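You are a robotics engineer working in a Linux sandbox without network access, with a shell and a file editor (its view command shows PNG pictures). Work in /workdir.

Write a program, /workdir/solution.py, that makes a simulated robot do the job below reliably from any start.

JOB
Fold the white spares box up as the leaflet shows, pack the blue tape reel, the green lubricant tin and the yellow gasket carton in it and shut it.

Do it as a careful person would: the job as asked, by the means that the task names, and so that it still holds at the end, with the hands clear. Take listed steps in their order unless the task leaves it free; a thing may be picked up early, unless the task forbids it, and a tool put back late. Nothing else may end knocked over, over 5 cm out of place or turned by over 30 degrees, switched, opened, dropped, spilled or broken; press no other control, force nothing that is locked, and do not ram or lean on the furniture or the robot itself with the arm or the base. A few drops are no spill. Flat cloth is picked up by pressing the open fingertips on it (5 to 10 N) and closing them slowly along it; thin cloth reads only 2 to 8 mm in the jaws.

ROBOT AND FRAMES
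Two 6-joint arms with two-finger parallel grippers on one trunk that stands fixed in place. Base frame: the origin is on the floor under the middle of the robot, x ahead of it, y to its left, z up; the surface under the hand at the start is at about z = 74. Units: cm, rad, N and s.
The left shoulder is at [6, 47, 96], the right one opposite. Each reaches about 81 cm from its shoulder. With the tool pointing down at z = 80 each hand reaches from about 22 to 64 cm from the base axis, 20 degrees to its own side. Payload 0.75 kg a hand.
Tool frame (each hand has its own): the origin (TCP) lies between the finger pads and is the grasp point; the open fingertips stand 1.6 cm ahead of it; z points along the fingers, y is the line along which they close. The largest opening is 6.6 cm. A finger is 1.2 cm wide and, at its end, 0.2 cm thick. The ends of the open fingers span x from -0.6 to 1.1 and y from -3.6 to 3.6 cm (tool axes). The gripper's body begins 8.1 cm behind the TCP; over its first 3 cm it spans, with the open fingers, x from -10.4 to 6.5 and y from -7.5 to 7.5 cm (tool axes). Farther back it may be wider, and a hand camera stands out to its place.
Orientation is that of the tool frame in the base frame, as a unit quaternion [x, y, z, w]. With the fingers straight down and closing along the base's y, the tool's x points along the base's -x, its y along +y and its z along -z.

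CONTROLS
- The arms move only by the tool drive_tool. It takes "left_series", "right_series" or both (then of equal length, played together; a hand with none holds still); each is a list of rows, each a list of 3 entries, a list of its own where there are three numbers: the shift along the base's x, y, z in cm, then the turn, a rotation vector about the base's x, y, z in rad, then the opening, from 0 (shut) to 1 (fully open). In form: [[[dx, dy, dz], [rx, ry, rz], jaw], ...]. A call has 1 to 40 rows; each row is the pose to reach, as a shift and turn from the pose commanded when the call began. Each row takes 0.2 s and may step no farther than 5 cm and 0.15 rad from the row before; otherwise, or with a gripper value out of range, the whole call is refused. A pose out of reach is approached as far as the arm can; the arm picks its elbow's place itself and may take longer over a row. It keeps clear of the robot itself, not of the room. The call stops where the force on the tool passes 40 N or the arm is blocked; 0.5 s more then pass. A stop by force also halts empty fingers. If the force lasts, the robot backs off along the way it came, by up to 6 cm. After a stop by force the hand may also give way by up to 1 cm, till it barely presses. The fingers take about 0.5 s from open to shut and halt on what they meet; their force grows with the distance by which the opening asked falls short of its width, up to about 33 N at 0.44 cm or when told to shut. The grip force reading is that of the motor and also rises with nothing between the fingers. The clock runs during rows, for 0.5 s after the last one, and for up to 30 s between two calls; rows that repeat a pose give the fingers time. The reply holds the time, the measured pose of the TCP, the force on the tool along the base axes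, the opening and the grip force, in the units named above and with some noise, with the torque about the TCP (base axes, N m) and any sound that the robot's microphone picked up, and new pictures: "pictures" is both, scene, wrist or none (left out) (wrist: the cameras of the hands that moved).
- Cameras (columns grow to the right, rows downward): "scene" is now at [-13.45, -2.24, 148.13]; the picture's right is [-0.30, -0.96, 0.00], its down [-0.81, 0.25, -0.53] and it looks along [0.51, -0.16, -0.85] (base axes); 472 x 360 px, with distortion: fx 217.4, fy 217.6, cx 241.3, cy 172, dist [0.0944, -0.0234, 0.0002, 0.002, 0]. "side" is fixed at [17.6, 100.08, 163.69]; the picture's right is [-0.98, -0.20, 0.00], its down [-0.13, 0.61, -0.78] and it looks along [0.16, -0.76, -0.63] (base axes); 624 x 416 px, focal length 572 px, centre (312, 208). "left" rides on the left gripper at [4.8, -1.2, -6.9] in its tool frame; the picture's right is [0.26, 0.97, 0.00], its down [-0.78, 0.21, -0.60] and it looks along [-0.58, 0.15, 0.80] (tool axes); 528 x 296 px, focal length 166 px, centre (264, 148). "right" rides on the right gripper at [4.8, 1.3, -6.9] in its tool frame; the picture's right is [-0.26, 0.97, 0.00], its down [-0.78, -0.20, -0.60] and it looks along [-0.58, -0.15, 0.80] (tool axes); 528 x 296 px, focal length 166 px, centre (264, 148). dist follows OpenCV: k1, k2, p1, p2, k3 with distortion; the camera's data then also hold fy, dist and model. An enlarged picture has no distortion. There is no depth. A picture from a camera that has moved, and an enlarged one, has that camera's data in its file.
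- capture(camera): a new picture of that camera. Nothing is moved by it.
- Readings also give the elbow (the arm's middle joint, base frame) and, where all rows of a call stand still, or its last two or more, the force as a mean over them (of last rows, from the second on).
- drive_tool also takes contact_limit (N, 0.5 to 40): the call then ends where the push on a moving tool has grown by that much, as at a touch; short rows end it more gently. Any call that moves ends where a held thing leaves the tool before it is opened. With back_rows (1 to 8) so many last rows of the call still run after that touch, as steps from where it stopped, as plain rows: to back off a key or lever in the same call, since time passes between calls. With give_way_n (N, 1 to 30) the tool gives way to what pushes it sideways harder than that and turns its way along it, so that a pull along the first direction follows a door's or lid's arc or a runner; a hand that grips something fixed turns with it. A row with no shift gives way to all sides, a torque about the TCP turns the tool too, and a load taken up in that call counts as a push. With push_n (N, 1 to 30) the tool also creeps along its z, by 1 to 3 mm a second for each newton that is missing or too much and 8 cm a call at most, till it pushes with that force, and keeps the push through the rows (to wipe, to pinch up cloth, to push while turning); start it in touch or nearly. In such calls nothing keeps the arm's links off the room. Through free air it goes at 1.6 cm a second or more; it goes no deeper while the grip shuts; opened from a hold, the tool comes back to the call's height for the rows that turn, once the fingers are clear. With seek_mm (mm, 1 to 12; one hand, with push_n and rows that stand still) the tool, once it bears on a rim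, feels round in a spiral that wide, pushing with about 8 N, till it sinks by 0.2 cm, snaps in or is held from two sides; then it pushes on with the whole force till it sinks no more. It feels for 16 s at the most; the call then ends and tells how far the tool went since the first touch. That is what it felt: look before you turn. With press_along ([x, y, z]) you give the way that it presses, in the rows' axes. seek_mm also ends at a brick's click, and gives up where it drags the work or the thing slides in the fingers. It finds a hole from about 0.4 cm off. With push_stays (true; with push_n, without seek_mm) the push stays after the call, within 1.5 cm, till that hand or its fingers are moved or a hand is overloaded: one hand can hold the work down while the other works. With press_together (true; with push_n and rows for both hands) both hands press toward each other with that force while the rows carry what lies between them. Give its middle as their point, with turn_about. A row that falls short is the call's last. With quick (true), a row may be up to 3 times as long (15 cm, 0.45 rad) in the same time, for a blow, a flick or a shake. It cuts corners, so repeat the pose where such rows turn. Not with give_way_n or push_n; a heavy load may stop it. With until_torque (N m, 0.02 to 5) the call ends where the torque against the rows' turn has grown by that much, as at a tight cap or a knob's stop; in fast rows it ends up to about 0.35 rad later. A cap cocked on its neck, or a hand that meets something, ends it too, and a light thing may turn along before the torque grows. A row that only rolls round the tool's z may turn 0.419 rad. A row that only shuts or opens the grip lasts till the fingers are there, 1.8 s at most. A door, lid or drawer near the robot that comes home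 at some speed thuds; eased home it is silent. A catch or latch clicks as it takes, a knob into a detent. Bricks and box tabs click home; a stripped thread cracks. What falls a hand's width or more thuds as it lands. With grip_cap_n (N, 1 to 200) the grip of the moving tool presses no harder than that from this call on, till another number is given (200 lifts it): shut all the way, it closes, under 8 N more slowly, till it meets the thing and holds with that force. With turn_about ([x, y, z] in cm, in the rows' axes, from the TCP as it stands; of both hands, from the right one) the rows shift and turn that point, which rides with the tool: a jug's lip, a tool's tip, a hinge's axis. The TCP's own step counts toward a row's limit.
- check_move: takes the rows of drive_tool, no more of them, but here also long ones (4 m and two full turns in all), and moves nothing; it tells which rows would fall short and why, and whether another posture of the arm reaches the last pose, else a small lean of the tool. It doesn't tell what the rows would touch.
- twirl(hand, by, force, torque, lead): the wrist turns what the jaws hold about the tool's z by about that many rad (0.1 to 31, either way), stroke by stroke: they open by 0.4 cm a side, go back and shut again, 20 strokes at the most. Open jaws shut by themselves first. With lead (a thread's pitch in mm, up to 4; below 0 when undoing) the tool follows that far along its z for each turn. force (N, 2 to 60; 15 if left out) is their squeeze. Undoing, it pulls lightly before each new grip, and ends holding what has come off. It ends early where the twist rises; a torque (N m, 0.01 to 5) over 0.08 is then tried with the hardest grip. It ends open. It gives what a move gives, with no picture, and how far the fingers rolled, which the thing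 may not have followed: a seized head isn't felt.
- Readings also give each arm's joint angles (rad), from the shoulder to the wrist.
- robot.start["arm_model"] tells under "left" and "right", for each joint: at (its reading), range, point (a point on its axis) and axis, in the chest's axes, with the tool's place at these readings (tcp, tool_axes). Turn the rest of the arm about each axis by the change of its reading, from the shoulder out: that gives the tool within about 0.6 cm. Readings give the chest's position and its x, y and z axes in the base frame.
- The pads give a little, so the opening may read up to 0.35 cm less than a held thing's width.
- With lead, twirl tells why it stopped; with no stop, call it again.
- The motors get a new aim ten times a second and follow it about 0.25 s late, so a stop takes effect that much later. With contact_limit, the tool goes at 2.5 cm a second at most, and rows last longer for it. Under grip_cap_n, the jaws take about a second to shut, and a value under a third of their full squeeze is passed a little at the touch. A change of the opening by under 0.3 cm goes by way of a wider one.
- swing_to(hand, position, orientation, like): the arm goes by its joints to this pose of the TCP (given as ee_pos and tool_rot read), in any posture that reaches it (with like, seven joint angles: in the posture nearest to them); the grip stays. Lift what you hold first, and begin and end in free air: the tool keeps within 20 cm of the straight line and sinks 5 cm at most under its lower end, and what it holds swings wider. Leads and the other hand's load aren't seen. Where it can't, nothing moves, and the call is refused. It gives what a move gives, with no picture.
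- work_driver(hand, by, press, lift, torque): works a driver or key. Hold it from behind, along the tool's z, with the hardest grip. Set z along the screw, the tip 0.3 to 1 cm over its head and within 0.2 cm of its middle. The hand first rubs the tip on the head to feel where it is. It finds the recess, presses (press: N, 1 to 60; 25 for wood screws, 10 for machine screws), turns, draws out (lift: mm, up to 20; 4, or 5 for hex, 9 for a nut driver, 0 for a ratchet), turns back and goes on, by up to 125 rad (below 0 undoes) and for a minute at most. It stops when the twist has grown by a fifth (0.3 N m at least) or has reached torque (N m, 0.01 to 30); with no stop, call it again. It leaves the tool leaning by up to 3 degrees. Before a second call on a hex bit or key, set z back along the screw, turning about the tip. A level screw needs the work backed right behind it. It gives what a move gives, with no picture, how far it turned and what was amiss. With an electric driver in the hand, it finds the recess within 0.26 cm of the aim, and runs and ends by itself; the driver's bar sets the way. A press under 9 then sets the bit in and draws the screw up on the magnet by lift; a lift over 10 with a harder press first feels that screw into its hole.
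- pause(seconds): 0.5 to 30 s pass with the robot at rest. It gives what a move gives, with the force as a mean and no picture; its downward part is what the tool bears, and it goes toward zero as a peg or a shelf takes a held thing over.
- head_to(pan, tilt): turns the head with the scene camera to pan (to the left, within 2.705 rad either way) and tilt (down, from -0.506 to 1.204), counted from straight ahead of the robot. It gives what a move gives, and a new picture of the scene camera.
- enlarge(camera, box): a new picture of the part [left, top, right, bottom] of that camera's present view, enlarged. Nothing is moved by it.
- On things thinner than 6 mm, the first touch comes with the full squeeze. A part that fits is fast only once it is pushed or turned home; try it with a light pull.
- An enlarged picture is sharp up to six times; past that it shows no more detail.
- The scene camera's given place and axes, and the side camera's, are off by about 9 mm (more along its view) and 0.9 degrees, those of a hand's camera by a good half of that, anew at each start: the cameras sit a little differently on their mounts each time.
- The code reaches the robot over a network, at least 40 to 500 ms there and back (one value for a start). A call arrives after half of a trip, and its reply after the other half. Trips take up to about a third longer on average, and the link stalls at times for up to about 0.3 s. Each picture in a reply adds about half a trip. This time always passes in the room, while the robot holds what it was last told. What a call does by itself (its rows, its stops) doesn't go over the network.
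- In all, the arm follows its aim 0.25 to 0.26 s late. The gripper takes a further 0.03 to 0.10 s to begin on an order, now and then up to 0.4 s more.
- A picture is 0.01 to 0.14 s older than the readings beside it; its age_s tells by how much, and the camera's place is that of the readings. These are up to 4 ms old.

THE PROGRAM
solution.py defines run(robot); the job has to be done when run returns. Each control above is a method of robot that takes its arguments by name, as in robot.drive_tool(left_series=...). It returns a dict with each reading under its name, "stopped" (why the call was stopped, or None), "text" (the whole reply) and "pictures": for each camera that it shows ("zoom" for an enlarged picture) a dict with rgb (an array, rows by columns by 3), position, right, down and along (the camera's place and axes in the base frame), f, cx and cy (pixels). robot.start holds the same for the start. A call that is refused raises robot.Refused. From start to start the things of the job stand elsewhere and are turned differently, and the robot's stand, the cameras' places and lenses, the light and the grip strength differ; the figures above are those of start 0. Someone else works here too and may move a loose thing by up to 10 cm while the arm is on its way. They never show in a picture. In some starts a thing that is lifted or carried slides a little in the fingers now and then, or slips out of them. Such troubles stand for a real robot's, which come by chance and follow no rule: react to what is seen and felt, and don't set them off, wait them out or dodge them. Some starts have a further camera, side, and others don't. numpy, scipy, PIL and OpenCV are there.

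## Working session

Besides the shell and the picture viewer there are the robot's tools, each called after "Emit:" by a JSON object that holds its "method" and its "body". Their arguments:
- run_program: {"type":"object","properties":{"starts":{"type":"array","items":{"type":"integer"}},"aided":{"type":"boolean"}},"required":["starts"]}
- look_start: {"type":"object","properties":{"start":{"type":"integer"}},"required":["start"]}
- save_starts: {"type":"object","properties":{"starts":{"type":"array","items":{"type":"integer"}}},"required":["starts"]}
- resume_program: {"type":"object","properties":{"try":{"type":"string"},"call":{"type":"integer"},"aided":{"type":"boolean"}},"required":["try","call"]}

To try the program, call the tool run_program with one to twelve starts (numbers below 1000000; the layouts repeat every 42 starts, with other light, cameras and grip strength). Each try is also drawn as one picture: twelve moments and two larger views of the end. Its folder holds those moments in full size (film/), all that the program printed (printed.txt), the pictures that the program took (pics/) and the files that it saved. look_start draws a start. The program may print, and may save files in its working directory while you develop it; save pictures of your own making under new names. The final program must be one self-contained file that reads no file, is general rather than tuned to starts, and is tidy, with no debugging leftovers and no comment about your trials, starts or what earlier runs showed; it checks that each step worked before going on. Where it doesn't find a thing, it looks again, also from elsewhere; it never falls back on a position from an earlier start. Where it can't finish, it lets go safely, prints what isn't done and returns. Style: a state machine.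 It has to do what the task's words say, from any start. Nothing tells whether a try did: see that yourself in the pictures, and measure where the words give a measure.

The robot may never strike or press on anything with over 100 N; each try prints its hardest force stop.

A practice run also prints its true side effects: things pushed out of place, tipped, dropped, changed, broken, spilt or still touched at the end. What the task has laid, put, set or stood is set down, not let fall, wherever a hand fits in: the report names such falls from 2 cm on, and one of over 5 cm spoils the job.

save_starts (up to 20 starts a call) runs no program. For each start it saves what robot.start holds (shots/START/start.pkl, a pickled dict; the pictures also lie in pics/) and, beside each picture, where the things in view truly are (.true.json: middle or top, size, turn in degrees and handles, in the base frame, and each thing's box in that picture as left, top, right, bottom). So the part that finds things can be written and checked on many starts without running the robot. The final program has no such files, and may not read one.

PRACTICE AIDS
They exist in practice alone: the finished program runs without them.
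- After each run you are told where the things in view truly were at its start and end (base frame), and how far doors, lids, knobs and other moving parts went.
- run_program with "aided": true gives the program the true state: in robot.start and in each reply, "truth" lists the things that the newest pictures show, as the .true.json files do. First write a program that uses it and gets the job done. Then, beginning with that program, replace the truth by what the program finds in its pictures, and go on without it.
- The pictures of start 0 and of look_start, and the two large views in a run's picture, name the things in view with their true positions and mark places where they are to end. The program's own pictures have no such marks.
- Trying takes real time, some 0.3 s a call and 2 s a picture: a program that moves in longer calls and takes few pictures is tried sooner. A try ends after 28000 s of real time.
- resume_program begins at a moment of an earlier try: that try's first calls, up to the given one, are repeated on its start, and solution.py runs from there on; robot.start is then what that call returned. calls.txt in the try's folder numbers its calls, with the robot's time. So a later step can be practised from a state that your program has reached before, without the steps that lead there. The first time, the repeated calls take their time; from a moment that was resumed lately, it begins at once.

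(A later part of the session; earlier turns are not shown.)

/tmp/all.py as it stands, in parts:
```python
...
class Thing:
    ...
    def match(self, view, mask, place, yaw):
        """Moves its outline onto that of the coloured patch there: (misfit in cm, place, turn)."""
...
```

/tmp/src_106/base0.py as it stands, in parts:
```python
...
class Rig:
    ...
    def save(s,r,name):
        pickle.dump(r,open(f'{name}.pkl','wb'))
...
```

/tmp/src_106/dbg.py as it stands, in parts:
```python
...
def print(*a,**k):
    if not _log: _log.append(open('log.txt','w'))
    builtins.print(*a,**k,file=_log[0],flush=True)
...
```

View /tmp/m.png

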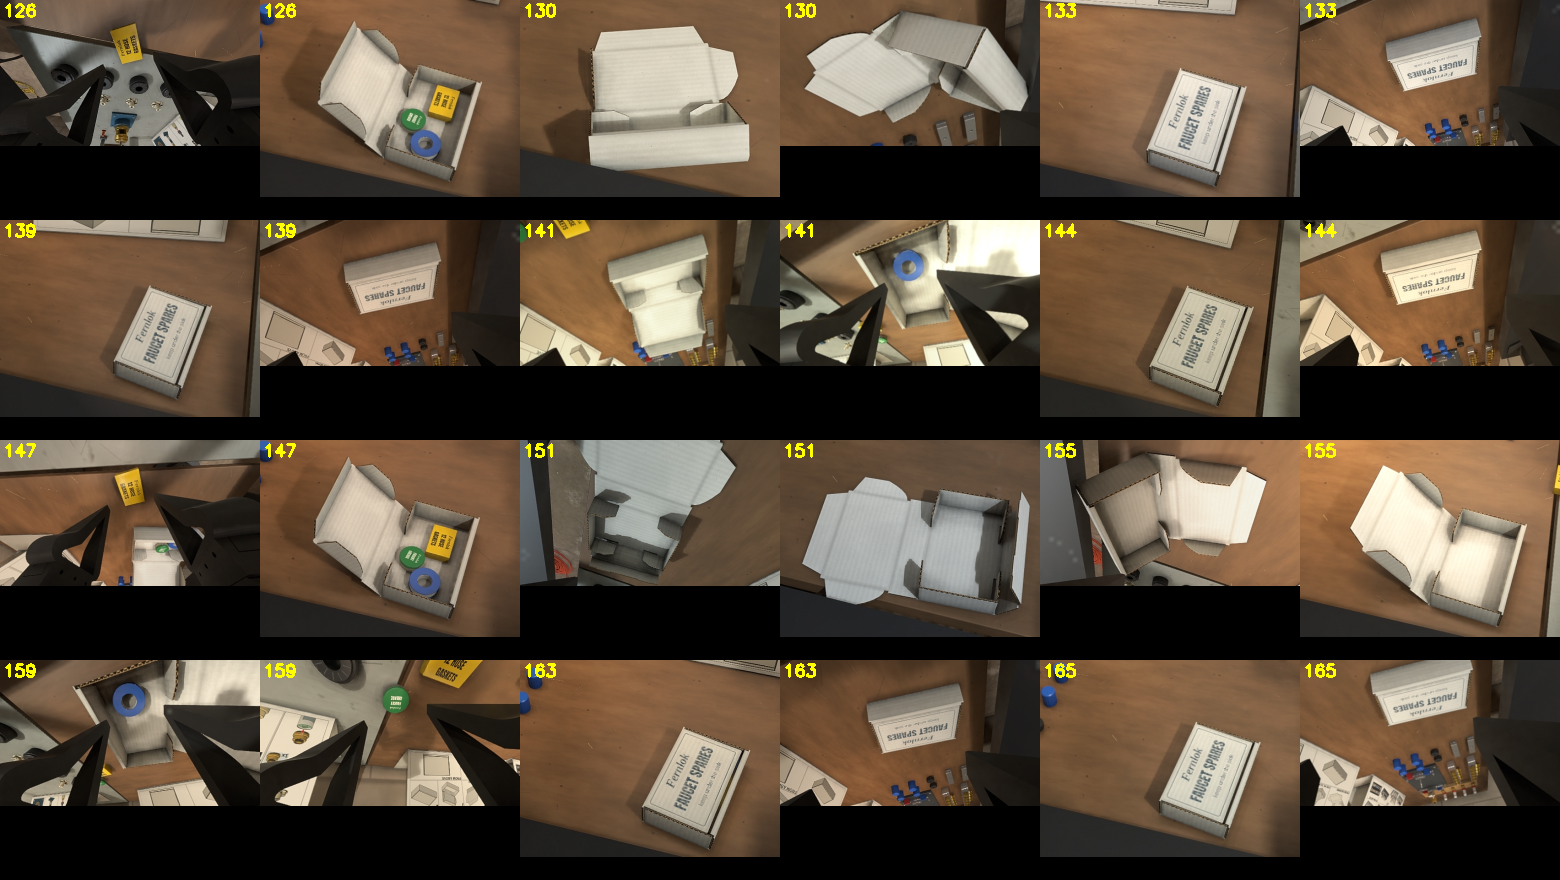

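```bash
cd /workdir; cmp solution.py /tmp/final_106.py && echo same; ls runs | tail -15; for s in 126 130 141 147 155 159 151; do echo $s; ls runs/098_start$s; ls -v runs/098_start$s/film | tail -3; done
```

```text
same
097_start45
097_start58
097_start65
098_start126
098_start130
098_start133
098_start139
098_start141
098_start144
098_start147
098_start151
098_start155
098_start159
098_start163
098_start165
126
calls.txt
film
film.png
pics
printed.txt
solution.py
09_1273s.png
10_1564s.png
11_1867s.png
130
calls.txt
film
film.png
pics
printed.txt
solution.py
09_1415s.png
10_1742s.png
11_2082s.png
141
calls.txt
film
film.png
pics
printed.txt
solution.py
09_1311s.png
10_1622s.png
11_1995s.png
147
calls.txt
film
film.png
pics
printed.txt
solution.py
09_1241s.png
10_1453s.png
11_1792s.png
155
calls.txt
film
film.png
pics
printed.txt
solution.py
09_1468s.png
10_1813s.png
11_2148s.png
159
calls.txt
film
film.png
pics
printed.txt
solution.py
09_1318s.png
10_1627s.png
11_1942s.png
151
calls.txt
film
film.png
pics
printed.txt
solution.py
09_3201s.png
10_3943s.png
11_4435s.png
```

```bash
cd /workdir; python3 - <<'E'
from PIL import Image, ImageDraw
import glob,os
S=[126,130,133,139,141,144,147,151,155,159,163,165]
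ims=[]
for s in S:
    f=sorted(glob.glob(f'runs/098_start{s}/film/*.png'))[-1]
    im=Image.open(f).convert('RGB'); print(s,f,im.size)
    ims.append((s,im))
print(Image.open('runs/098_start126/film.png').size)
E
```

```text
126 runs/098_start126/film/11_1867s.png (640, 400)
130 runs/098_start130/film/11_2082s.png (640, 400)
133 runs/098_start133/film/11_1566s.png (640, 400)
139 runs/098_start139/film/11_1706s.png (640, 400)
141 runs/098_start141/film/11_1995s.png (640, 400)
144 runs/098_start144/film/11_1893s.png (640, 400)
147 runs/098_start147/film/11_1792s.png (640, 400)
151 runs/098_start151/film/11_4435s.png (640, 400)
155 runs/098_start155/film/11_2148s.png (640, 400)
159 runs/098_start159/film/11_1942s.png (640, 400)
163 runs/098_start163/film/11_1808s.png (640, 400)
165 runs/098_start165/film/11_1773s.png (640, 400)
(1280, 1000)
```

View /workdir/runs/098_start126/film.png

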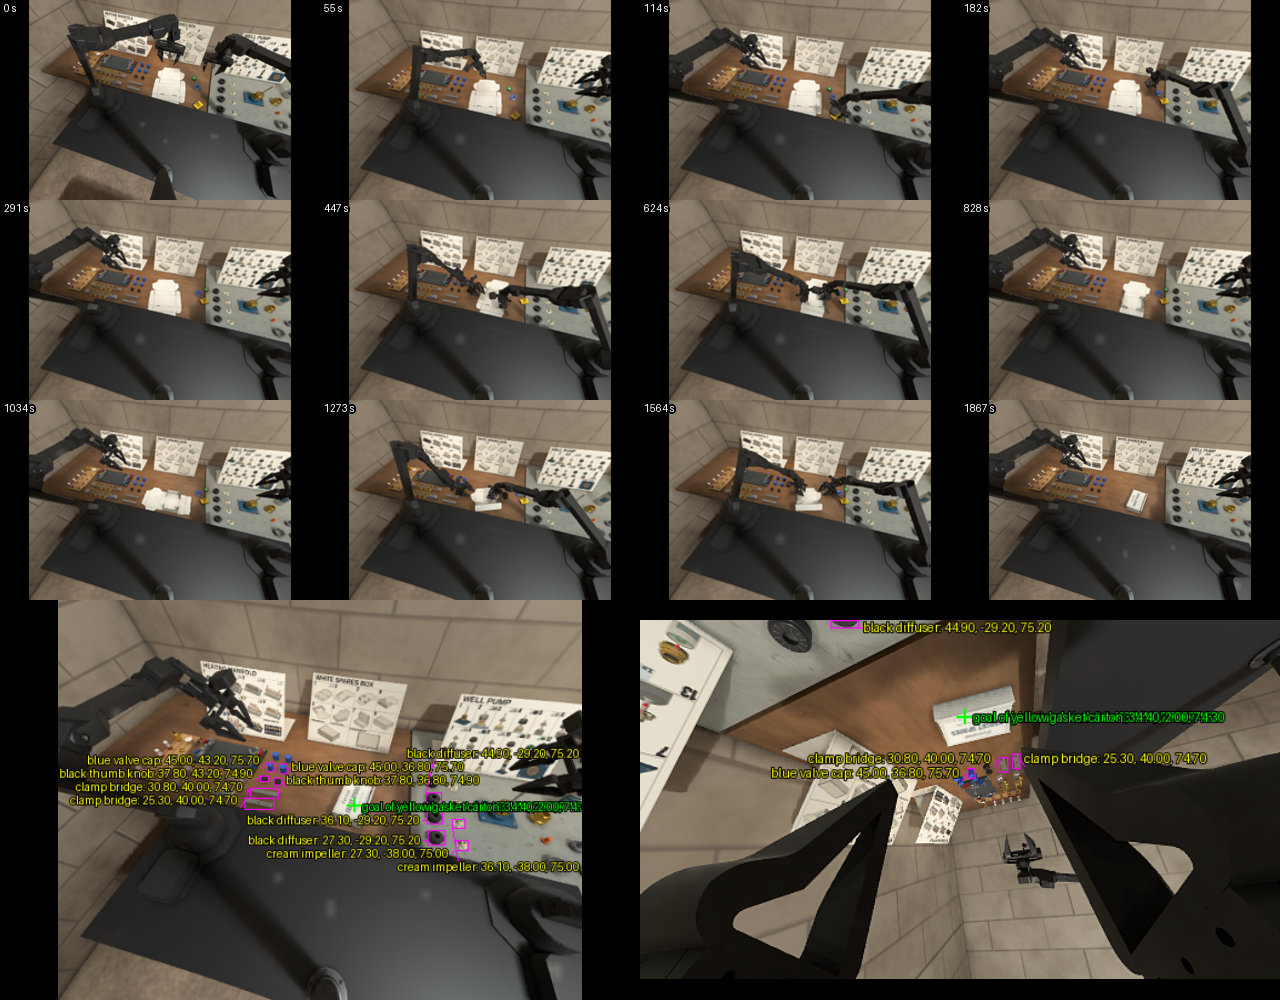

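```bash
cd /workdir; python3 - <<'E'
from PIL import Image, ImageDraw
import glob,os,re
S=[126,130,133,139,141,144,147,151,155,159,163,165]
W,H=480,366
M=Image.new('RGB',(W*4,H*3))
for i,s in enumerate(S):
    fs=sorted(glob.glob(f'runs/098_start{s}/pics/*.png'),key=lambda f:int(re.match(r'(\d+)',os.path.basename(f)).group(1)))
    f=fs[-1]
    im=Image.open(f).convert('RGB'); print(s,[os.path.basename(x) for x in fs[-3:]],im.size)
    im.thumbnail((W,H)); d=ImageDraw.Draw(im); d.text((5,5),str(s),fill=(255,255,0))
    M.paste(im,((i%4)*W,(i//4)*H))
M.save('/tmp/ends.png')
E
for s in 126 151; do tail -3 runs/098_start$s/calls.txt; done
```

```text
126 ['1029_zoom.png', '1030_zoom.png', '1031_zoom.png'] (528, 296)
130 ['1150_zoom.png', '1151_zoom.png', '1152_zoom.png'] (528, 296)
133 ['832_zoom.png', '833_zoom.png', '834_zoom.png'] (528, 296)
139 ['824_zoom.png', '825_zoom.png', '826_zoom.png'] (528, 296)
141 ['1121_zoom.png', '1122_zoom.png', '1123_zoom.png'] (528, 296)
144 ['937_zoom.png', '938_zoom.png', '939_zoom.png'] (528, 296)
147 ['1023_zoom.png', '1024_zoom.png', '1025_zoom.png'] (528, 296)
151 ['1941_zoom.png', '1942_zoom.png', '1943_zoom.png'] (528, 296)
155 ['1136_zoom.png', '1137_zoom.png', '1138_zoom.png'] (528, 296)
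159 ['1082_zoom.png', '1083_zoom.png', '1084_zoom.png'] (528, 296)
163 ['965_zoom.png', '966_zoom.png', '967_zoom.png'] (528, 296)
165 ['896_zoom.png', '897_zoom.png', '898_zoom.png'] (528, 296)
964 1866.5 s enlarge
965 1866.7 s enlarge
966 1866.9 s enlarge
1872 4428.3 s drive_tool
1873 4430.0 s drive_tool
1874 4434.8 s drive_tool
```

View /tmp/ends.png

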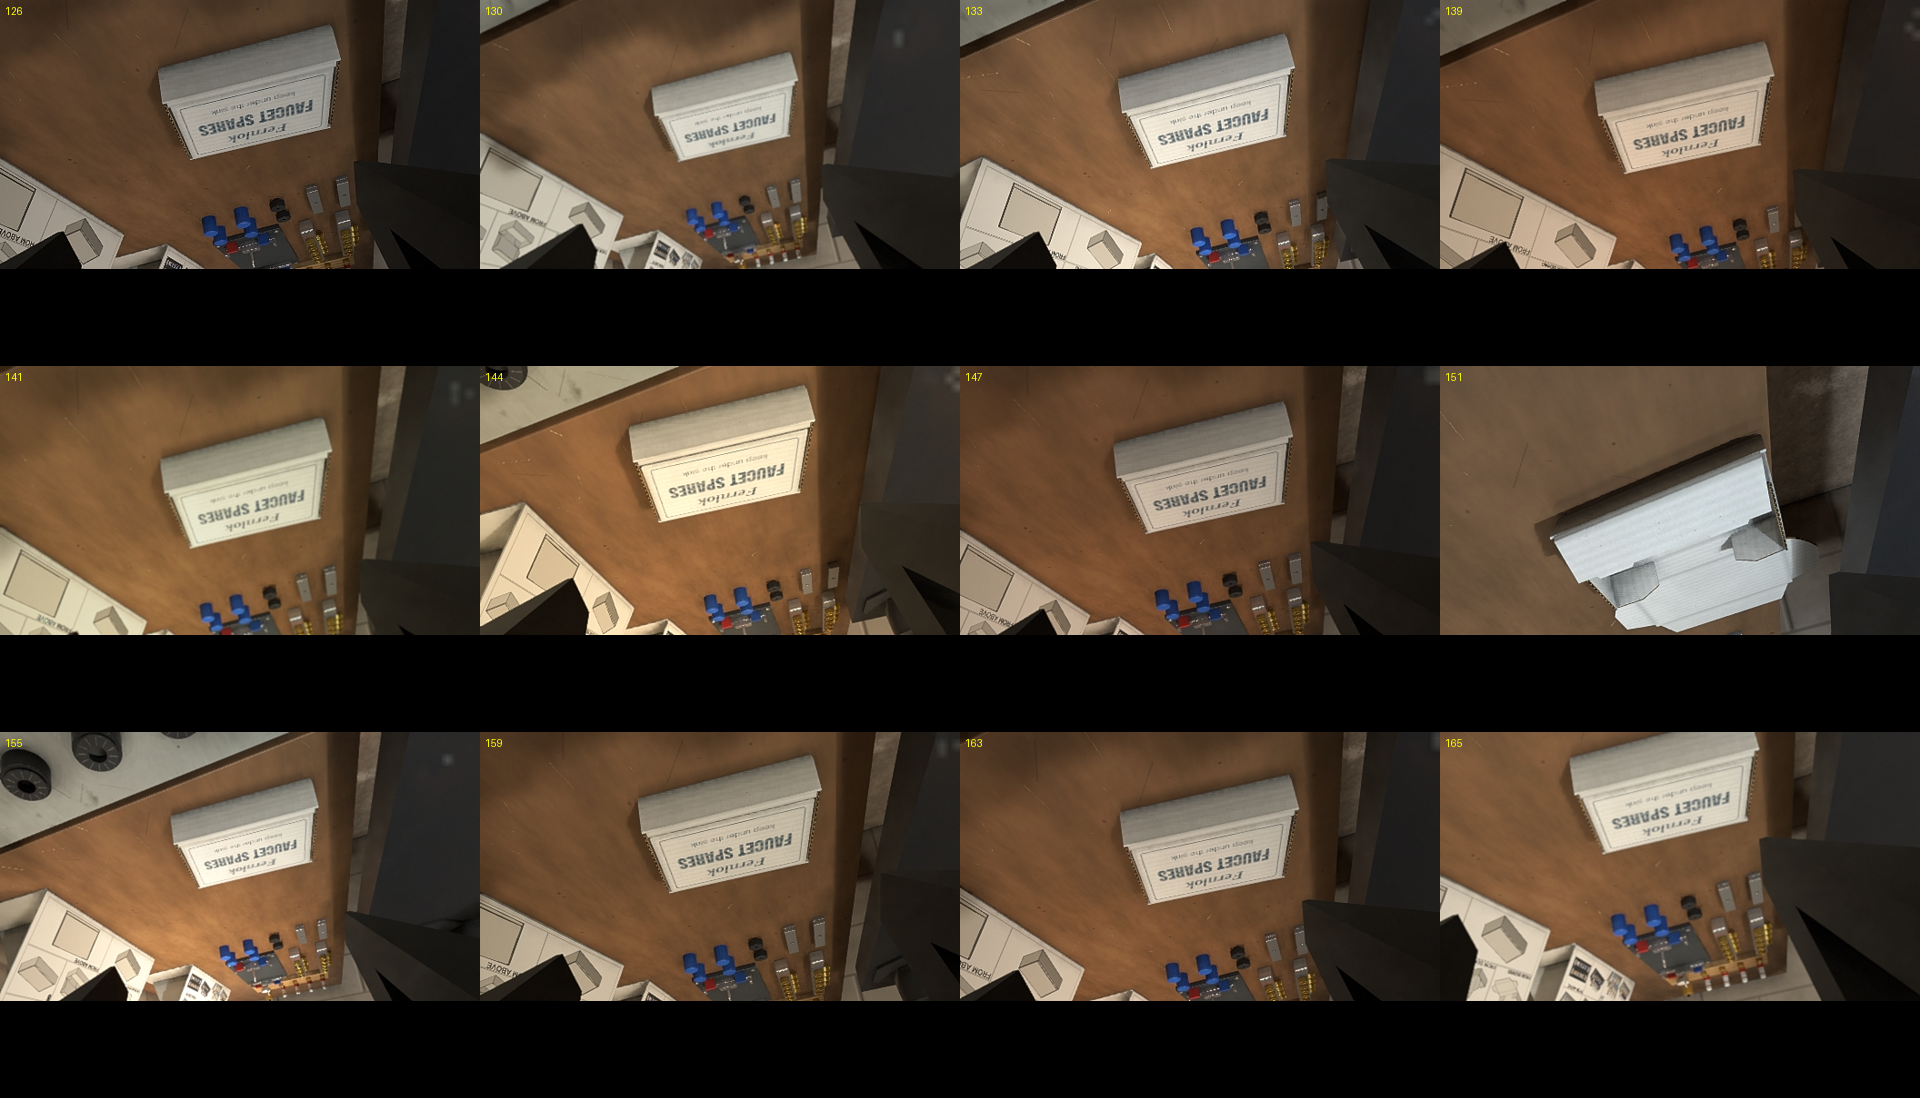

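```bash
cd /workdir; wc -l src/*.py; cat src/job.py
```

```text
   236 src/arm.py
    42 src/base0.py
   175 src/calib.py
   120 src/dbg.py
    33 src/exp0.py
    11 src/exp_fetch.py
    22 src/exp_force.py
     3 src/exp_halt.py
    90 src/exp_lift.py
    22 src/exp_roll.py
   177 src/find.py
    17 src/geom0.py
    57 src/head.py
   452 src/job.py
    27 src/kin0.py
   711 src/steps.py
    93 src/track.py
   340 src/vision.py
   249 src/work.py
  2877 total


# ---------------------------------------------------------------- the things
CARRY_FORCE = 12.0
SLANTS = (0, 12, 24, 34, 44)


def hover(pose):
    """The pose from which the hand's camera sees all of a thing that is to be gripped in this one."""
    return back_off(pose, 7 / -pose[1][2, 2])


class Packer(Folder):
    def look_for(self, thing, near, within):
        """Looks with the head's camera closely at each patch of a thing's colour, and failing that with the hands' from above."""
        def view(place, reach):
            return self.cal.scene_view(self.enlarge(place + reach * np.array([U + V, U - V, V - U, -U - V])))

        wide = view(near, within)
        patches = [place + TABLE * UP for place, _ in thing.guesses(wide, thing.pixels(wide), near, within)]
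        for place in sorted(patches, key=lambda place: self.gap(place[None], thing)[0] <= 0):
            if thing.find(view(place, 12), self.box, place, 5):
                return True
        for arm, place in ((self.right, (32, -8)), (self.left, (32, 12)), (self.right, (44, -20)), (self.left, (48, 18))):
            self.park(self.other(arm))
            q = arm.posture(np.array([*place, TABLE + 22]), axes(lean(12, U), U))
            if q is not None:
                self.travel(arm, q, OPENING)
                if thing.find(arm.view(self.capture(arm)), self.box, near, 60):
                    return True
        return False

    def picks(self, thing, steepest):
        """The best ways to grip a thing: (cost, arm, poses, (heading, slant)); the fingers close across their heading."""
        middle, card = self.box.local(thing.place) + thing.size[2] / 2 * UP, self.box.outline()
        points, blocks = hand_shape(min(OPENING, thing.size[1] + 2.0))
        headings = np.radians(np.arange(0, 360, 20)) if thing.round else thing.yaw - self.box.yaw + np.array([0, np.pi])
        options = []
        for slant, heading, side, cant in product(SLANTS, headings, (1, -1), (0,) if thing.round else (0, 9, -9)):
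            toward = turn(UP * heading) @ U
            R = turn(toward * np.radians(cant)) @ axes(lean(slant, toward), side * toward)
            pose = (middle + R[:, 2] * (thing.size[2] / 2 - 0.3 - 0.55 * abs(R[2, 0]) - 1.5 * abs(R[2, 1])) / -R[2, 2], R)
            if slant <= steepest and (slant or side > 0):
                tip, R = self.pose(*pose)
                gap = min(self.gap(tip + points @ R.T, thing).min(), block_gap(card, (tip, R), blocks) + 0.4)
                cost = (slant / 20) ** 2 + abs(cant) / 3 + np.exp((0.8 - gap) / 0.35)
                options += [(cost, arm, [hover(pose), pose], (heading, slant)) for arm in (self.left, self.right)]
        return [pick for arm, slant in product((self.left, self.right), SLANTS)
                for pick in self.rank([o for o in options if o[1] is arm and o[3][1] == slant], card, 3, BODY)]

    def move(self, thing, targets, steepest=44):
        """Takes a thing to one of the targets: (cost, place in the base frame, the heading to set it down with or None)."""
        options, start = [], self.box.local(thing.place)
        for cost, arm, poses, (heading, slant), _ in self.picks(thing, steepest):
            shoulder = arm.points[0]
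            near = []
            for target in sorted((t for t in targets if np.linalg.norm((t[1] - shoulder)[:2]) < 58 + 0.4 * slant), key=lambda t: t[0]):
                if len(near) < 8 and all(np.linalg.norm(target[1] - t[1]) > 2.5 for t in near):
                    near.append(target)
            for more, place, wanted in near:
                swing = np.arctan2(*(place - shoulder)[1::-1]) - np.arctan2(*(thing.place - shoulder)[1::-1])
                turns = swing + np.array([0, 0.7, -0.7]) if wanted is None else wanted - self.box.yaw - heading + np.array([0, np.pi])
                for spin in (turns + np.pi) % (2 * np.pi) - np.pi:
                    def carried(part):
                        R = turn(UP * spin * part)
                        return start + part * (self.box.local(place) - start) + R @ (poses[1][0] - start), R @ poses[1][1]

                    way = [raised(carried(part), 4) for part in (0.2, 0.5, 0.8)] + [hover(carried(1)), carried(1)]
                    options.append((cost + more + 0.3 * abs(spin), arm, poses + way, (place, spin)))
        cost, arm, poses, (place, spin), _ = self.only(self.rank(options, self.box.outline(), 1, BODY), 'move the ' + thing.name)
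        yield cost
        print('   move', thing.name, arm.hand, round(cost, 1), thing.place, '->', place, 'spin', round(spin, 2), (self.box.R @ poses[1][1])[:, 2])  #dev
        self.park(self.other(arm))
        self.travel(arm, arm.posture(*self.pose(*poses[0])), min(OPENING, thing.size[1] + 2.0))
        was, yaw = thing.place, thing.yaw
        seen = thing.find(arm.view(self.capture(arm)), self.box, was, 14)
        self.attempts[thing.name] = 0 if seen else self.attempts[thing.name] + 1
        if self.attempts[thing.name] % 2:      # once the head's camera has found it again, that will do
            thing.place = None
            raise Failed(f'the {thing.name} is not where it was')
        self.check(thing)  #dev
        twist = 0.0 if thing.round else (thing.yaw - yaw + np.pi / 2) % np.pi - np.pi / 2
        if np.linalg.norm(thing.place - was) > 2.0 or abs(twist) > 0.25:
            raise Failed(f'the {thing.name} has moved')
        tip, R = self.pose(*poses[1])
        hold = turn(UP * twist) @ (tip - was), turn(UP * twist) @ R
        self.rig.move(arm, (thing.place + hold[0] + 2.4 * UP, hold[1]), step=2)
        self.rig.settle(arm)
        self.rig.move(arm, (thing.place + hold[0], None))
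        self.rig.settle(arm, 0.2, 1)
        self.rig.grip(arm, 0, hold=3, grip_cap_n=CARRY_FORCE)
        self.log(arm)  #dev
        if abs(arm.width - thing.size[1] + 0.1) > 0.45:
            thing.place = None
            raise Failed(f'the {thing.name} was not gripped')
        self.rig.anchor(arm)
        self.bring(arm, thing, hold, place, spin - twist)

    def bring(self, arm, thing, hold, place, spin):
        """Carries a gripped thing no higher than it must go, sets it down and looks where it lies.

        If the hand meets something it tries a higher way, and failing that it puts the thing back."""
        def pose(part, height):
            R = turn(UP * spin * part)
            return start + part * (place - start) + R @ hold[0] + height * UP, R @ hold[1]

        def lead(path, step):
            stopped = self.rig.follow(arm, path, step=step)
            if arm.width < thing.size[1] - 0.7:
                thing.place = None
                raise Failed(f'the {thing.name} slipped out of the fingers')
            self.rig.settle(arm, 0.15, 2)
            self.log(arm)  #dev
            return stopped

        start, card = thing.place, self.box.outline()
        parts = np.linspace(0, 1, int(np.linalg.norm(place - start) / 1.5) + 3)
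        heights = []
        for at in start + parts[:, None] * (place - start):
            under = card[np.linalg.norm((card - at)[:, :2], axis=1) < thing.radius + 3.5, 2]
            crowded = self.gap(at[None], thing)[0] < thing.radius + 3.5 or self.box.holds(at)
            heights.append(max(under.max(initial=0) - at[2] + 1.2, Clutter.LOW + 0.4 if crowded else 2.0))
        up = self.rig.line(arm, [pose(0, heights[0])])
        way = up[-1:] + self.rig.line(arm, [pose(*stop) for stop in zip(parts, heights)], up[-1])
        self.rig.line(arm, [pose(1, 0)], way[-1])      # fails, if it must, before the thing is lifted
        lead(up, 1.0)
        if lead(way, 1.6) and lead([lifted(arm.q, 12), lifted(way[-1], 12), way[-1]], 1.6):
            lead([lifted(arm.q, 6), lifted(way[0], 12), way[0]], 1.6)
            place, spin = start, 0.0
        lead(self.rig.line(arm, [pose(1, 2.3 if self.box.holds(place) else 1.2)]), 1.0)
        self.rig.move(arm, pose(1, 0), step=0.6)
        self.rig.bear(arm, -3 * UP)
        self.rig.grip(arm, min(OPENING, arm.width + 0.9), hold=2)
        self.rig.anchor(arm)
        self.rig.move(arm, (arm.tip - 2.5 * arm.R[:, 2], None), hover(pose(1, 0)), step=1.5, push=np.zeros(3))
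        thing.place, thing.yaw = place, thing.yaw + spin
        if not thing.find(arm.view(self.capture(arm)), self.box, place, 14):
            thing.place = None
        self.check(thing)  #dev

    def fetch(self, thing):
        """Draws a thing nearer that lies too far off to be gripped."""
        options = []
        for arm, slant, side, short, swerve in product((self.left, self.right), (34, 44, 50), (1, -1), (0, 0.6, 1.2), (0, 0.6, -0.6)):
            reach = self.box.R.T @ unit((thing.place - arm.points[0]) * [1, 1, 0])
            pose = (self.box.local(thing.place) + (thing.size[2] + 0.4) * UP - short * reach, axes(lean(slant, reach), side * reach))
            way = -7 * turn(UP * swerve) @ reach
            spare = self.gap((thing.place + self.box.R @ way)[None], thing)[0] - thing.radius
            options.append((2 * short + abs(swerve) + np.exp(2 - spare), arm, pose, way))
        yield from self.slide(options, 'fetch the ' + thing.name, 6, BODY)
        thing.place = None

    def free_places(self, thing):
        """Places on the table with room for a thing and the fingers, and how much room each has to spare."""
        places = map_points(self.box.origin[2])[::6, 20:-20:6][self.clutter.seen[::6, 20:-20:6]]
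        hull = cv2.convexHull(self.box.outline()[:, :2].astype(np.float32))
        card = [-cv2.pointPolygonTest(hull, (x, y), True) for x, y, _ in places]
        spare = np.minimum(self.gap(places, thing), card) - thing.radius - 1.8
        return places[spare > 0], spare[spare > 0]

    def slot(self, thing):
        """The place in the box near a thing's own at which it has most room."""
        best = (-np.inf,)
        for shift in product(np.arange(-1.5, 1.6, 0.25), repeat=2):
            place = np.r_[thing.slot + shift, CARD]
            rim = thing.solid(place, 0)
            gaps = [other.gap(self.box.world(rim)).min() for other in self.things
                    if other.inside and other.place is not None and other is not thing]
            best = max(best, (min(0.6, room_in_box(rim), *gaps) - 0.2 * np.linalg.norm(shift), *place))
        return self.box.world(best[1:])

    def packed(self, thing):
        """Whether it lies in the box, clear of the other things and of the ways of the wings and the tuck flap."""
        if not thing.inside:
            return False
        rim = thing.solid(thing.place, thing.yaw)
        earlier = [other.gap(rim).min() for other in self.things[:self.things.index(thing)]]
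        return room_in_box(self.box.local(rim)) > -0.2 and min(earlier, default=0) > -0.35


def room_in_box(points):
    return min(8.1 - np.abs(points[:, 0]).max(), points[:, 1].min() + 4.1, 5.6 - points[:, 1].max())


# ---------------------------------------------------------------- the job
# Spots (x, y, turn, tilt) at which both arms reach well for each stage, the better ones first.
def spots(xs, ys, turns):
    return [np.array([x, y, yaw, 0.0]) for yaw, y, x in product(turns, ys, xs)]


LENGTHWAYS = spots((35, 33, 31), (5, 8, 2), (-90, -75, -105))
CROSSWAYS = spots((47, 44, 50, 31), (7, 4), (0,))
FRONTWAYS = spots((34, 32), (5, 2, 9), (0, -10))
ROLLING = spots((35, 33), (2, 4, 0), (3, 12))
TIPPING = spots((33, 31), (3, 0, 6), (-30, -42))
TIPPED = spots((24,), (7.5,), (-69, -63, -75)) + spots((27,), (1, 4), (-50,)) + spots((25.5, 22.5), (7.5, 10, 4), (-69, -60))
SHUTTING = spots((35, 37, 33), (2, 4, 0), (-5,))
EARS = ('earFL', 'earFR', 'earBR', 'earBL')
LIFTED = 8


class Job(Packer):
    """The states. Each one judges the box as it was last seen, does one thing and names the state that follows."""
    seatings = 0

    def price(self, steps, spot=None):
        """What the dearest of the steps would cost with the box at this spot."""
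        was, worst = self.box, 0.0
        self.box = was if spot is None else was.at(*spot)
        try:
            base = self.card_cost(self.box)
            for step in steps:
                worst = max(worst, next(step())) if base + worst < self.too_dear else worst
            return base + worst
        except Failed:
            return np.inf
        finally:
            self.box = was

    def work(self, choices, spots, fair=5.0):
        """Does the first step of one of the choices if that can be done well here; else takes the box to a better spot."""
        astray = min(np.sum(((spot - self.box.spot) / [3, 3, 9, 10]) ** 2) for spot in spots)
        best = (self.too_dear, None, None)
        for spot, steps in product([None] * int(astray < fair) + spots, choices):
            cost = self.price(steps, spot) + (astray if spot is None else 0.0)
            print('      price', spot, round(cost, 1))  #dev
            if cost < best[0] - 1.0 and (spot is None or np.abs((spot - self.box.spot) / [1, 1, 3, 10]).max() > 1):
                best = (cost, spot, steps)
            if best[0] < fair:
                break
        _, spot, steps = best
        if steps is None:
            raise NoWay('there is no spot at which the hands reach')
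        self.do(steps[0]() if spot is None else self.carry(spot) if any(self.wall_grasps()) else self.drag(spot))

    def do(self, step):
        self.stale = True
        for _ in step:
            pass

    def do_first(self, step, *others):
        """Does the first of the steps for which there is a way."""
        try:
            next(step)
        except NoWay:
            if not others:
                raise
            return self.do_first(*others)
        self.do(step)

    def flat_spots(self):
        yaw = self.box.spot[2]
        return [np.r_[spot[:2], yaw, 0] for spot in (LENGTHWAYS[:9] if abs(yaw + 90) < 45 else CROSSWAYS)]

    def route(self):
        """Points of the table that the card will sweep over."""
        def first_clear(spots, angles):
            box = Box(self.box.origin, 0, angles)
            return max(spots, key=lambda spot: min(2.5, self.clutter.gap(box.at(*spot).outline()).min()))

        sides = dict.fromkeys(('sideL', 'sideR') + EARS, 90)
        tray = dict(sides, front=90, top=90, inner=90)
        stages = [(self.flat_spots(), {}), (LENGTHWAYS, {}), (FRONTWAYS, sides), (ROLLING, dict(sides, front=20, top=40)), (TIPPING, tray),
                  (TIPPED, dict(tray, back=45)), (SHUTTING, dict(tray, back=45))]
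        points, was = [], self.box.spot
        for spots, angles in stages:
            spot = first_clear(spots, angles)
            points += [Box(self.box.origin, 0, angles).at(*at).outline() for at in np.linspace(was, spot, 9)[2 * (not points):]]
            was = spot
        return cKDTree(np.vstack(points)[:, :2])

    def survey(self):
        self.calibrate()
        middle = np.array([44, 0, TABLE])
        view = self.cal.scene_view(self.enlarge(middle + np.array(list(product((-22, 30), (-44, 52), (0,)))), 0))
        for thing in self.things:
            if not thing.find(view, self.box, middle, 42) and not self.look_for(thing, middle, 32):
                raise Failed(f'the {thing.name} is not to be seen')
            self.check(thing)  #dev
        self.clutter = Clutter(view, self.box, self.things)
        self.zone = self.route()
        return 'clear'

    def in_the_way(self, thing):
        return self.zone.query(thing.solid(thing.place, thing.yaw)[:, :2])[0].min() < 2.8

    def found(self, thing):
        if thing.place is None and not self.look_for(thing, np.array([44, -8, TABLE]), 42):
            raise Failed(f'the {thing.name} is not to be seen')
        return thing

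    def clear(self):
        todo = [thing for thing in self.things if self.in_the_way(self.found(thing))]
        if not todo:
            return 'sides'
        thing = min(todo, key=lambda thing: np.linalg.norm(thing.place - self.right.points[0]))
        places, spare = self.free_places(thing)
        reach = np.linalg.norm((places - self.right.points[0])[:, :2], axis=1)
        costs = (0.05 * np.linalg.norm(places - thing.place, axis=1) + np.maximum(reach - 54, 0) ** 2 / 25 + 2 * np.exp(-spare / 0.7)
                 + np.maximum(28 - reach, 0) / 2)
        aside = self.zone.query(places[:, :2])[0] - thing.radius - 3.6
        best = places[np.argmin(costs + 100 * (aside < 0))]
        costs = np.where(aside < 0, 9 + 0.15 * np.linalg.norm(places - best, axis=1) + np.exp(-spare), costs)
        self.do(self.move(thing, [(cost, place, None) for cost, place in zip(costs, places) if cost < self.too_dear]))
        return 'clear'

    def flap_steps(self, flap, fold, offsets=(0, 2, -2)):
        """A flap that has twice stayed flat when prised is pinched up first."""
        pinch = self.box.angles[flap.name] < LIFTED and self.attempts[flap.name] % 4 > 1
        return [partial(self.lift, flap, offsets)] * int(pinch) + [partial(fold, flap)]

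    def sides(self):
        todo = [flap for flap in SIDES if self.box.angles[flap.name] < 84]
        if not todo:
            return 'ears'
        todo.sort(key=lambda flap: (self.box.angles[flap.name] < LIFTED, -(self.box.R @ flap.out)[0]))
        self.work([self.flap_steps(flap, self.fold_side) for flap in todo], LENGTHWAYS if any(self.wall_grasps()) else self.flat_spots())
        return 'sides'

    def ears(self):
        todo = [name for name in EARS if self.box.angles[name] < 68]
        if not todo:
            return 'crease'
        self.work([[partial(self.fold_ear, todo[0])]], spots((37,), (5, 2, 8), (-90,)) + LENGTHWAYS)
        return 'ears'

    def crease(self):
        angles, tries = self.box.angles, self.attempts[CREASING]
        if angles['front'] > 8 and (angles['top'] + angles['inner'] > 23 or tries > 4):
            return 'front'
        started = angles['front'] + angles['top'] + angles['inner'] >= LIFTED + 3 * (tries % 2)
        first = self.fold_inner if self.attempts['inner'] % 3 == 2 else partial(self.lift, FRONT)
        self.work([[first] * (not started) + [self.crease_front]], FRONTWAYS)
        return 'crease'

    def rolled(self):
        """Whether the front wall stands, as it does only with its inner panel down; once its tabs have clicked the tray is fast."""
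        if self.box.angles['front'] < 75 and not self.fixed:
            self.rig.clicks = 0
            return False
        tray = {**dict.fromkeys(('sideL', 'sideR', 'earFL', 'earFR'), 90), **ROLLED}
        self.box.bend(tray)
        self.fixed = tray if self.rig.clicks else {}
        return True

    def front(self):
        if not self.rolled():
            self.seatings = 0
            self.work([[self.roll]], ROLLING, 13)
        elif not self.fixed and self.seatings < 2:
            self.seatings += 1
            self.do(self.seat())
        else:
            return 'back'
        return 'front'

    def back(self):
        if not self.rolled():
            return 'front'
        if self.box.angles['back'] > 33:
            self.box.bend({'earBL': 89, 'earBR': 89})
            return 'wings'
        self.work([[self.raise_back]], TIPPING)
        return 'back'

    def wings(self):
        todo = [flap for flap in WINGS if self.box.angles[flap.name] < 86]
        if not todo:
            return 'tuck'
        self.work([self.flap_steps(todo[0], self.fold_wing, (0,))], [spot + [0, 0, 0, self.box.angles['back']] for spot in TIPPED], 9)
        return 'wings'

    def tuck(self):
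        if self.box.angles['tilt'] > 5:
            self.do(self.carry(SHUTTING[0]))
        elif self.box.angles['flap'] < 42:
            self.work([[self.fold_tuck]], SHUTTING)
        else:
            return 'pack'
        return 'tuck'

    def pack(self):
        if np.abs((SHUTTING[0] - self.box.spot) / [3, 3, 10, 5]).max() > 1:
            self.do(self.carry(SHUTTING[0]))
            return 'pack'
        for thing in self.things:
            seen = copy(thing)
            if thing.inside and not seen.find(self.scene, self.box, self.box.origin, 10):
                thing.place = None
            elif thing.inside and (thing.place is None or np.linalg.norm(seen.place - thing.place) > 0.8):
                thing.place, thing.yaw, thing.inside = seen.place, seen.yaw, seen.inside
        thing = next((thing for thing in self.things if not self.packed(self.found(thing))), None)
        if thing is None:
            return 'close'
        places, spare = self.free_places(thing)
        costs = (0.3 * np.linalg.norm(places[:, :2] - [36, -16], axis=1) + 2 * np.exp(-spare / 0.7)
                 + 9 * (np.linalg.norm(places - thing.place, axis=1) < 4))
        self.do_first(self.move(thing, [(0.0, self.slot(thing), self.box.yaw)], 24),
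                      self.move(thing, [(cost, place, None) for cost, place in zip(costs, places)]), self.fetch(thing))
        return 'pack'

    def close(self):
        over = self.box.angles['back'] + self.box.angles['lid']
        if self.box.angles['back'] > 80 and over > 175:
            return 'done'
        if over > 150:
            self.attempts['ajar'] += 1
            self.do(self.nudge() if over < 168 and self.attempts['ajar'] % 2 else
                    self.press(folded(self.box.angles, 'lid', 0, 19, -0.1), 14, 'press the lid down', [SHUT]))
        else:
            self.work([[self.shut]], SHUTTING)
        return 'close'

    def withdraw(self):
        """Lets go of whatever the hands hold or press on and draws them back."""
        for arm in (self.left, self.right):
            self.rig.anchor(arm)
            if arm.tip[2] < TABLE + 16:
                self.rig.follow(arm, [arm.goal], width=min(OPENING, arm.width + 1.5), push=np.zeros(3), hold=2)
                self.leave(arm)


# state: (what it stands for, how many turns it may take)
STATES = {'survey': ('find the blank and the things', 3), 'clear': ('clear the work place', 14), 'sides': ('fold the sides up', 28),
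          'ears': ('fold the ears in', 18), 'crease': (CREASING, 24), 'front': ('roll the front wall home', 36),
          'back': ('fold the back wall up', 9), 'wings': ('fold the wings in', 32),
          'tuck': ('fold the tuck flap in', 8), 'pack': ('pack the things', 20),
          'close': (CLOSING, 16)}


def run(robot):
    job, state = begin(robot)  #dev
    job, state = Job(robot), 'survey'  #final
    turns, troubles = Counter(), (Failed, robot.Refused, ValueError, cv2.error)      # the last two: a fit with nothing to go on
    while state != 'done' and turns[state] < STATES[state][1]:
        turns[state] += 1
        try:
            if job.stale:
                job.look()
            job.turn(state)  #dev
            state, job.too_dear = getattr(job, state)(), TOO_DEAR
        except troubles as trouble:
            print(f'Could not {STATES[state][0]}: {trouble}')
            if isinstance(trouble, NoWay):
                job.too_dear = min(3 * job.too_dear, 9 * TOO_DEAR)
            with suppress(*troubles):
                job.withdraw()
    with suppress(*troubles):
        job.park()
    left = [] if state == 'done' else [what for what, _ in list(STATES.values())[list(STATES).index(state):]]
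    job.finish(state, turns)  #dev
    print('Not done: ' + '; '.join(left) if left else 'The box is folded, packed and shut.')
```

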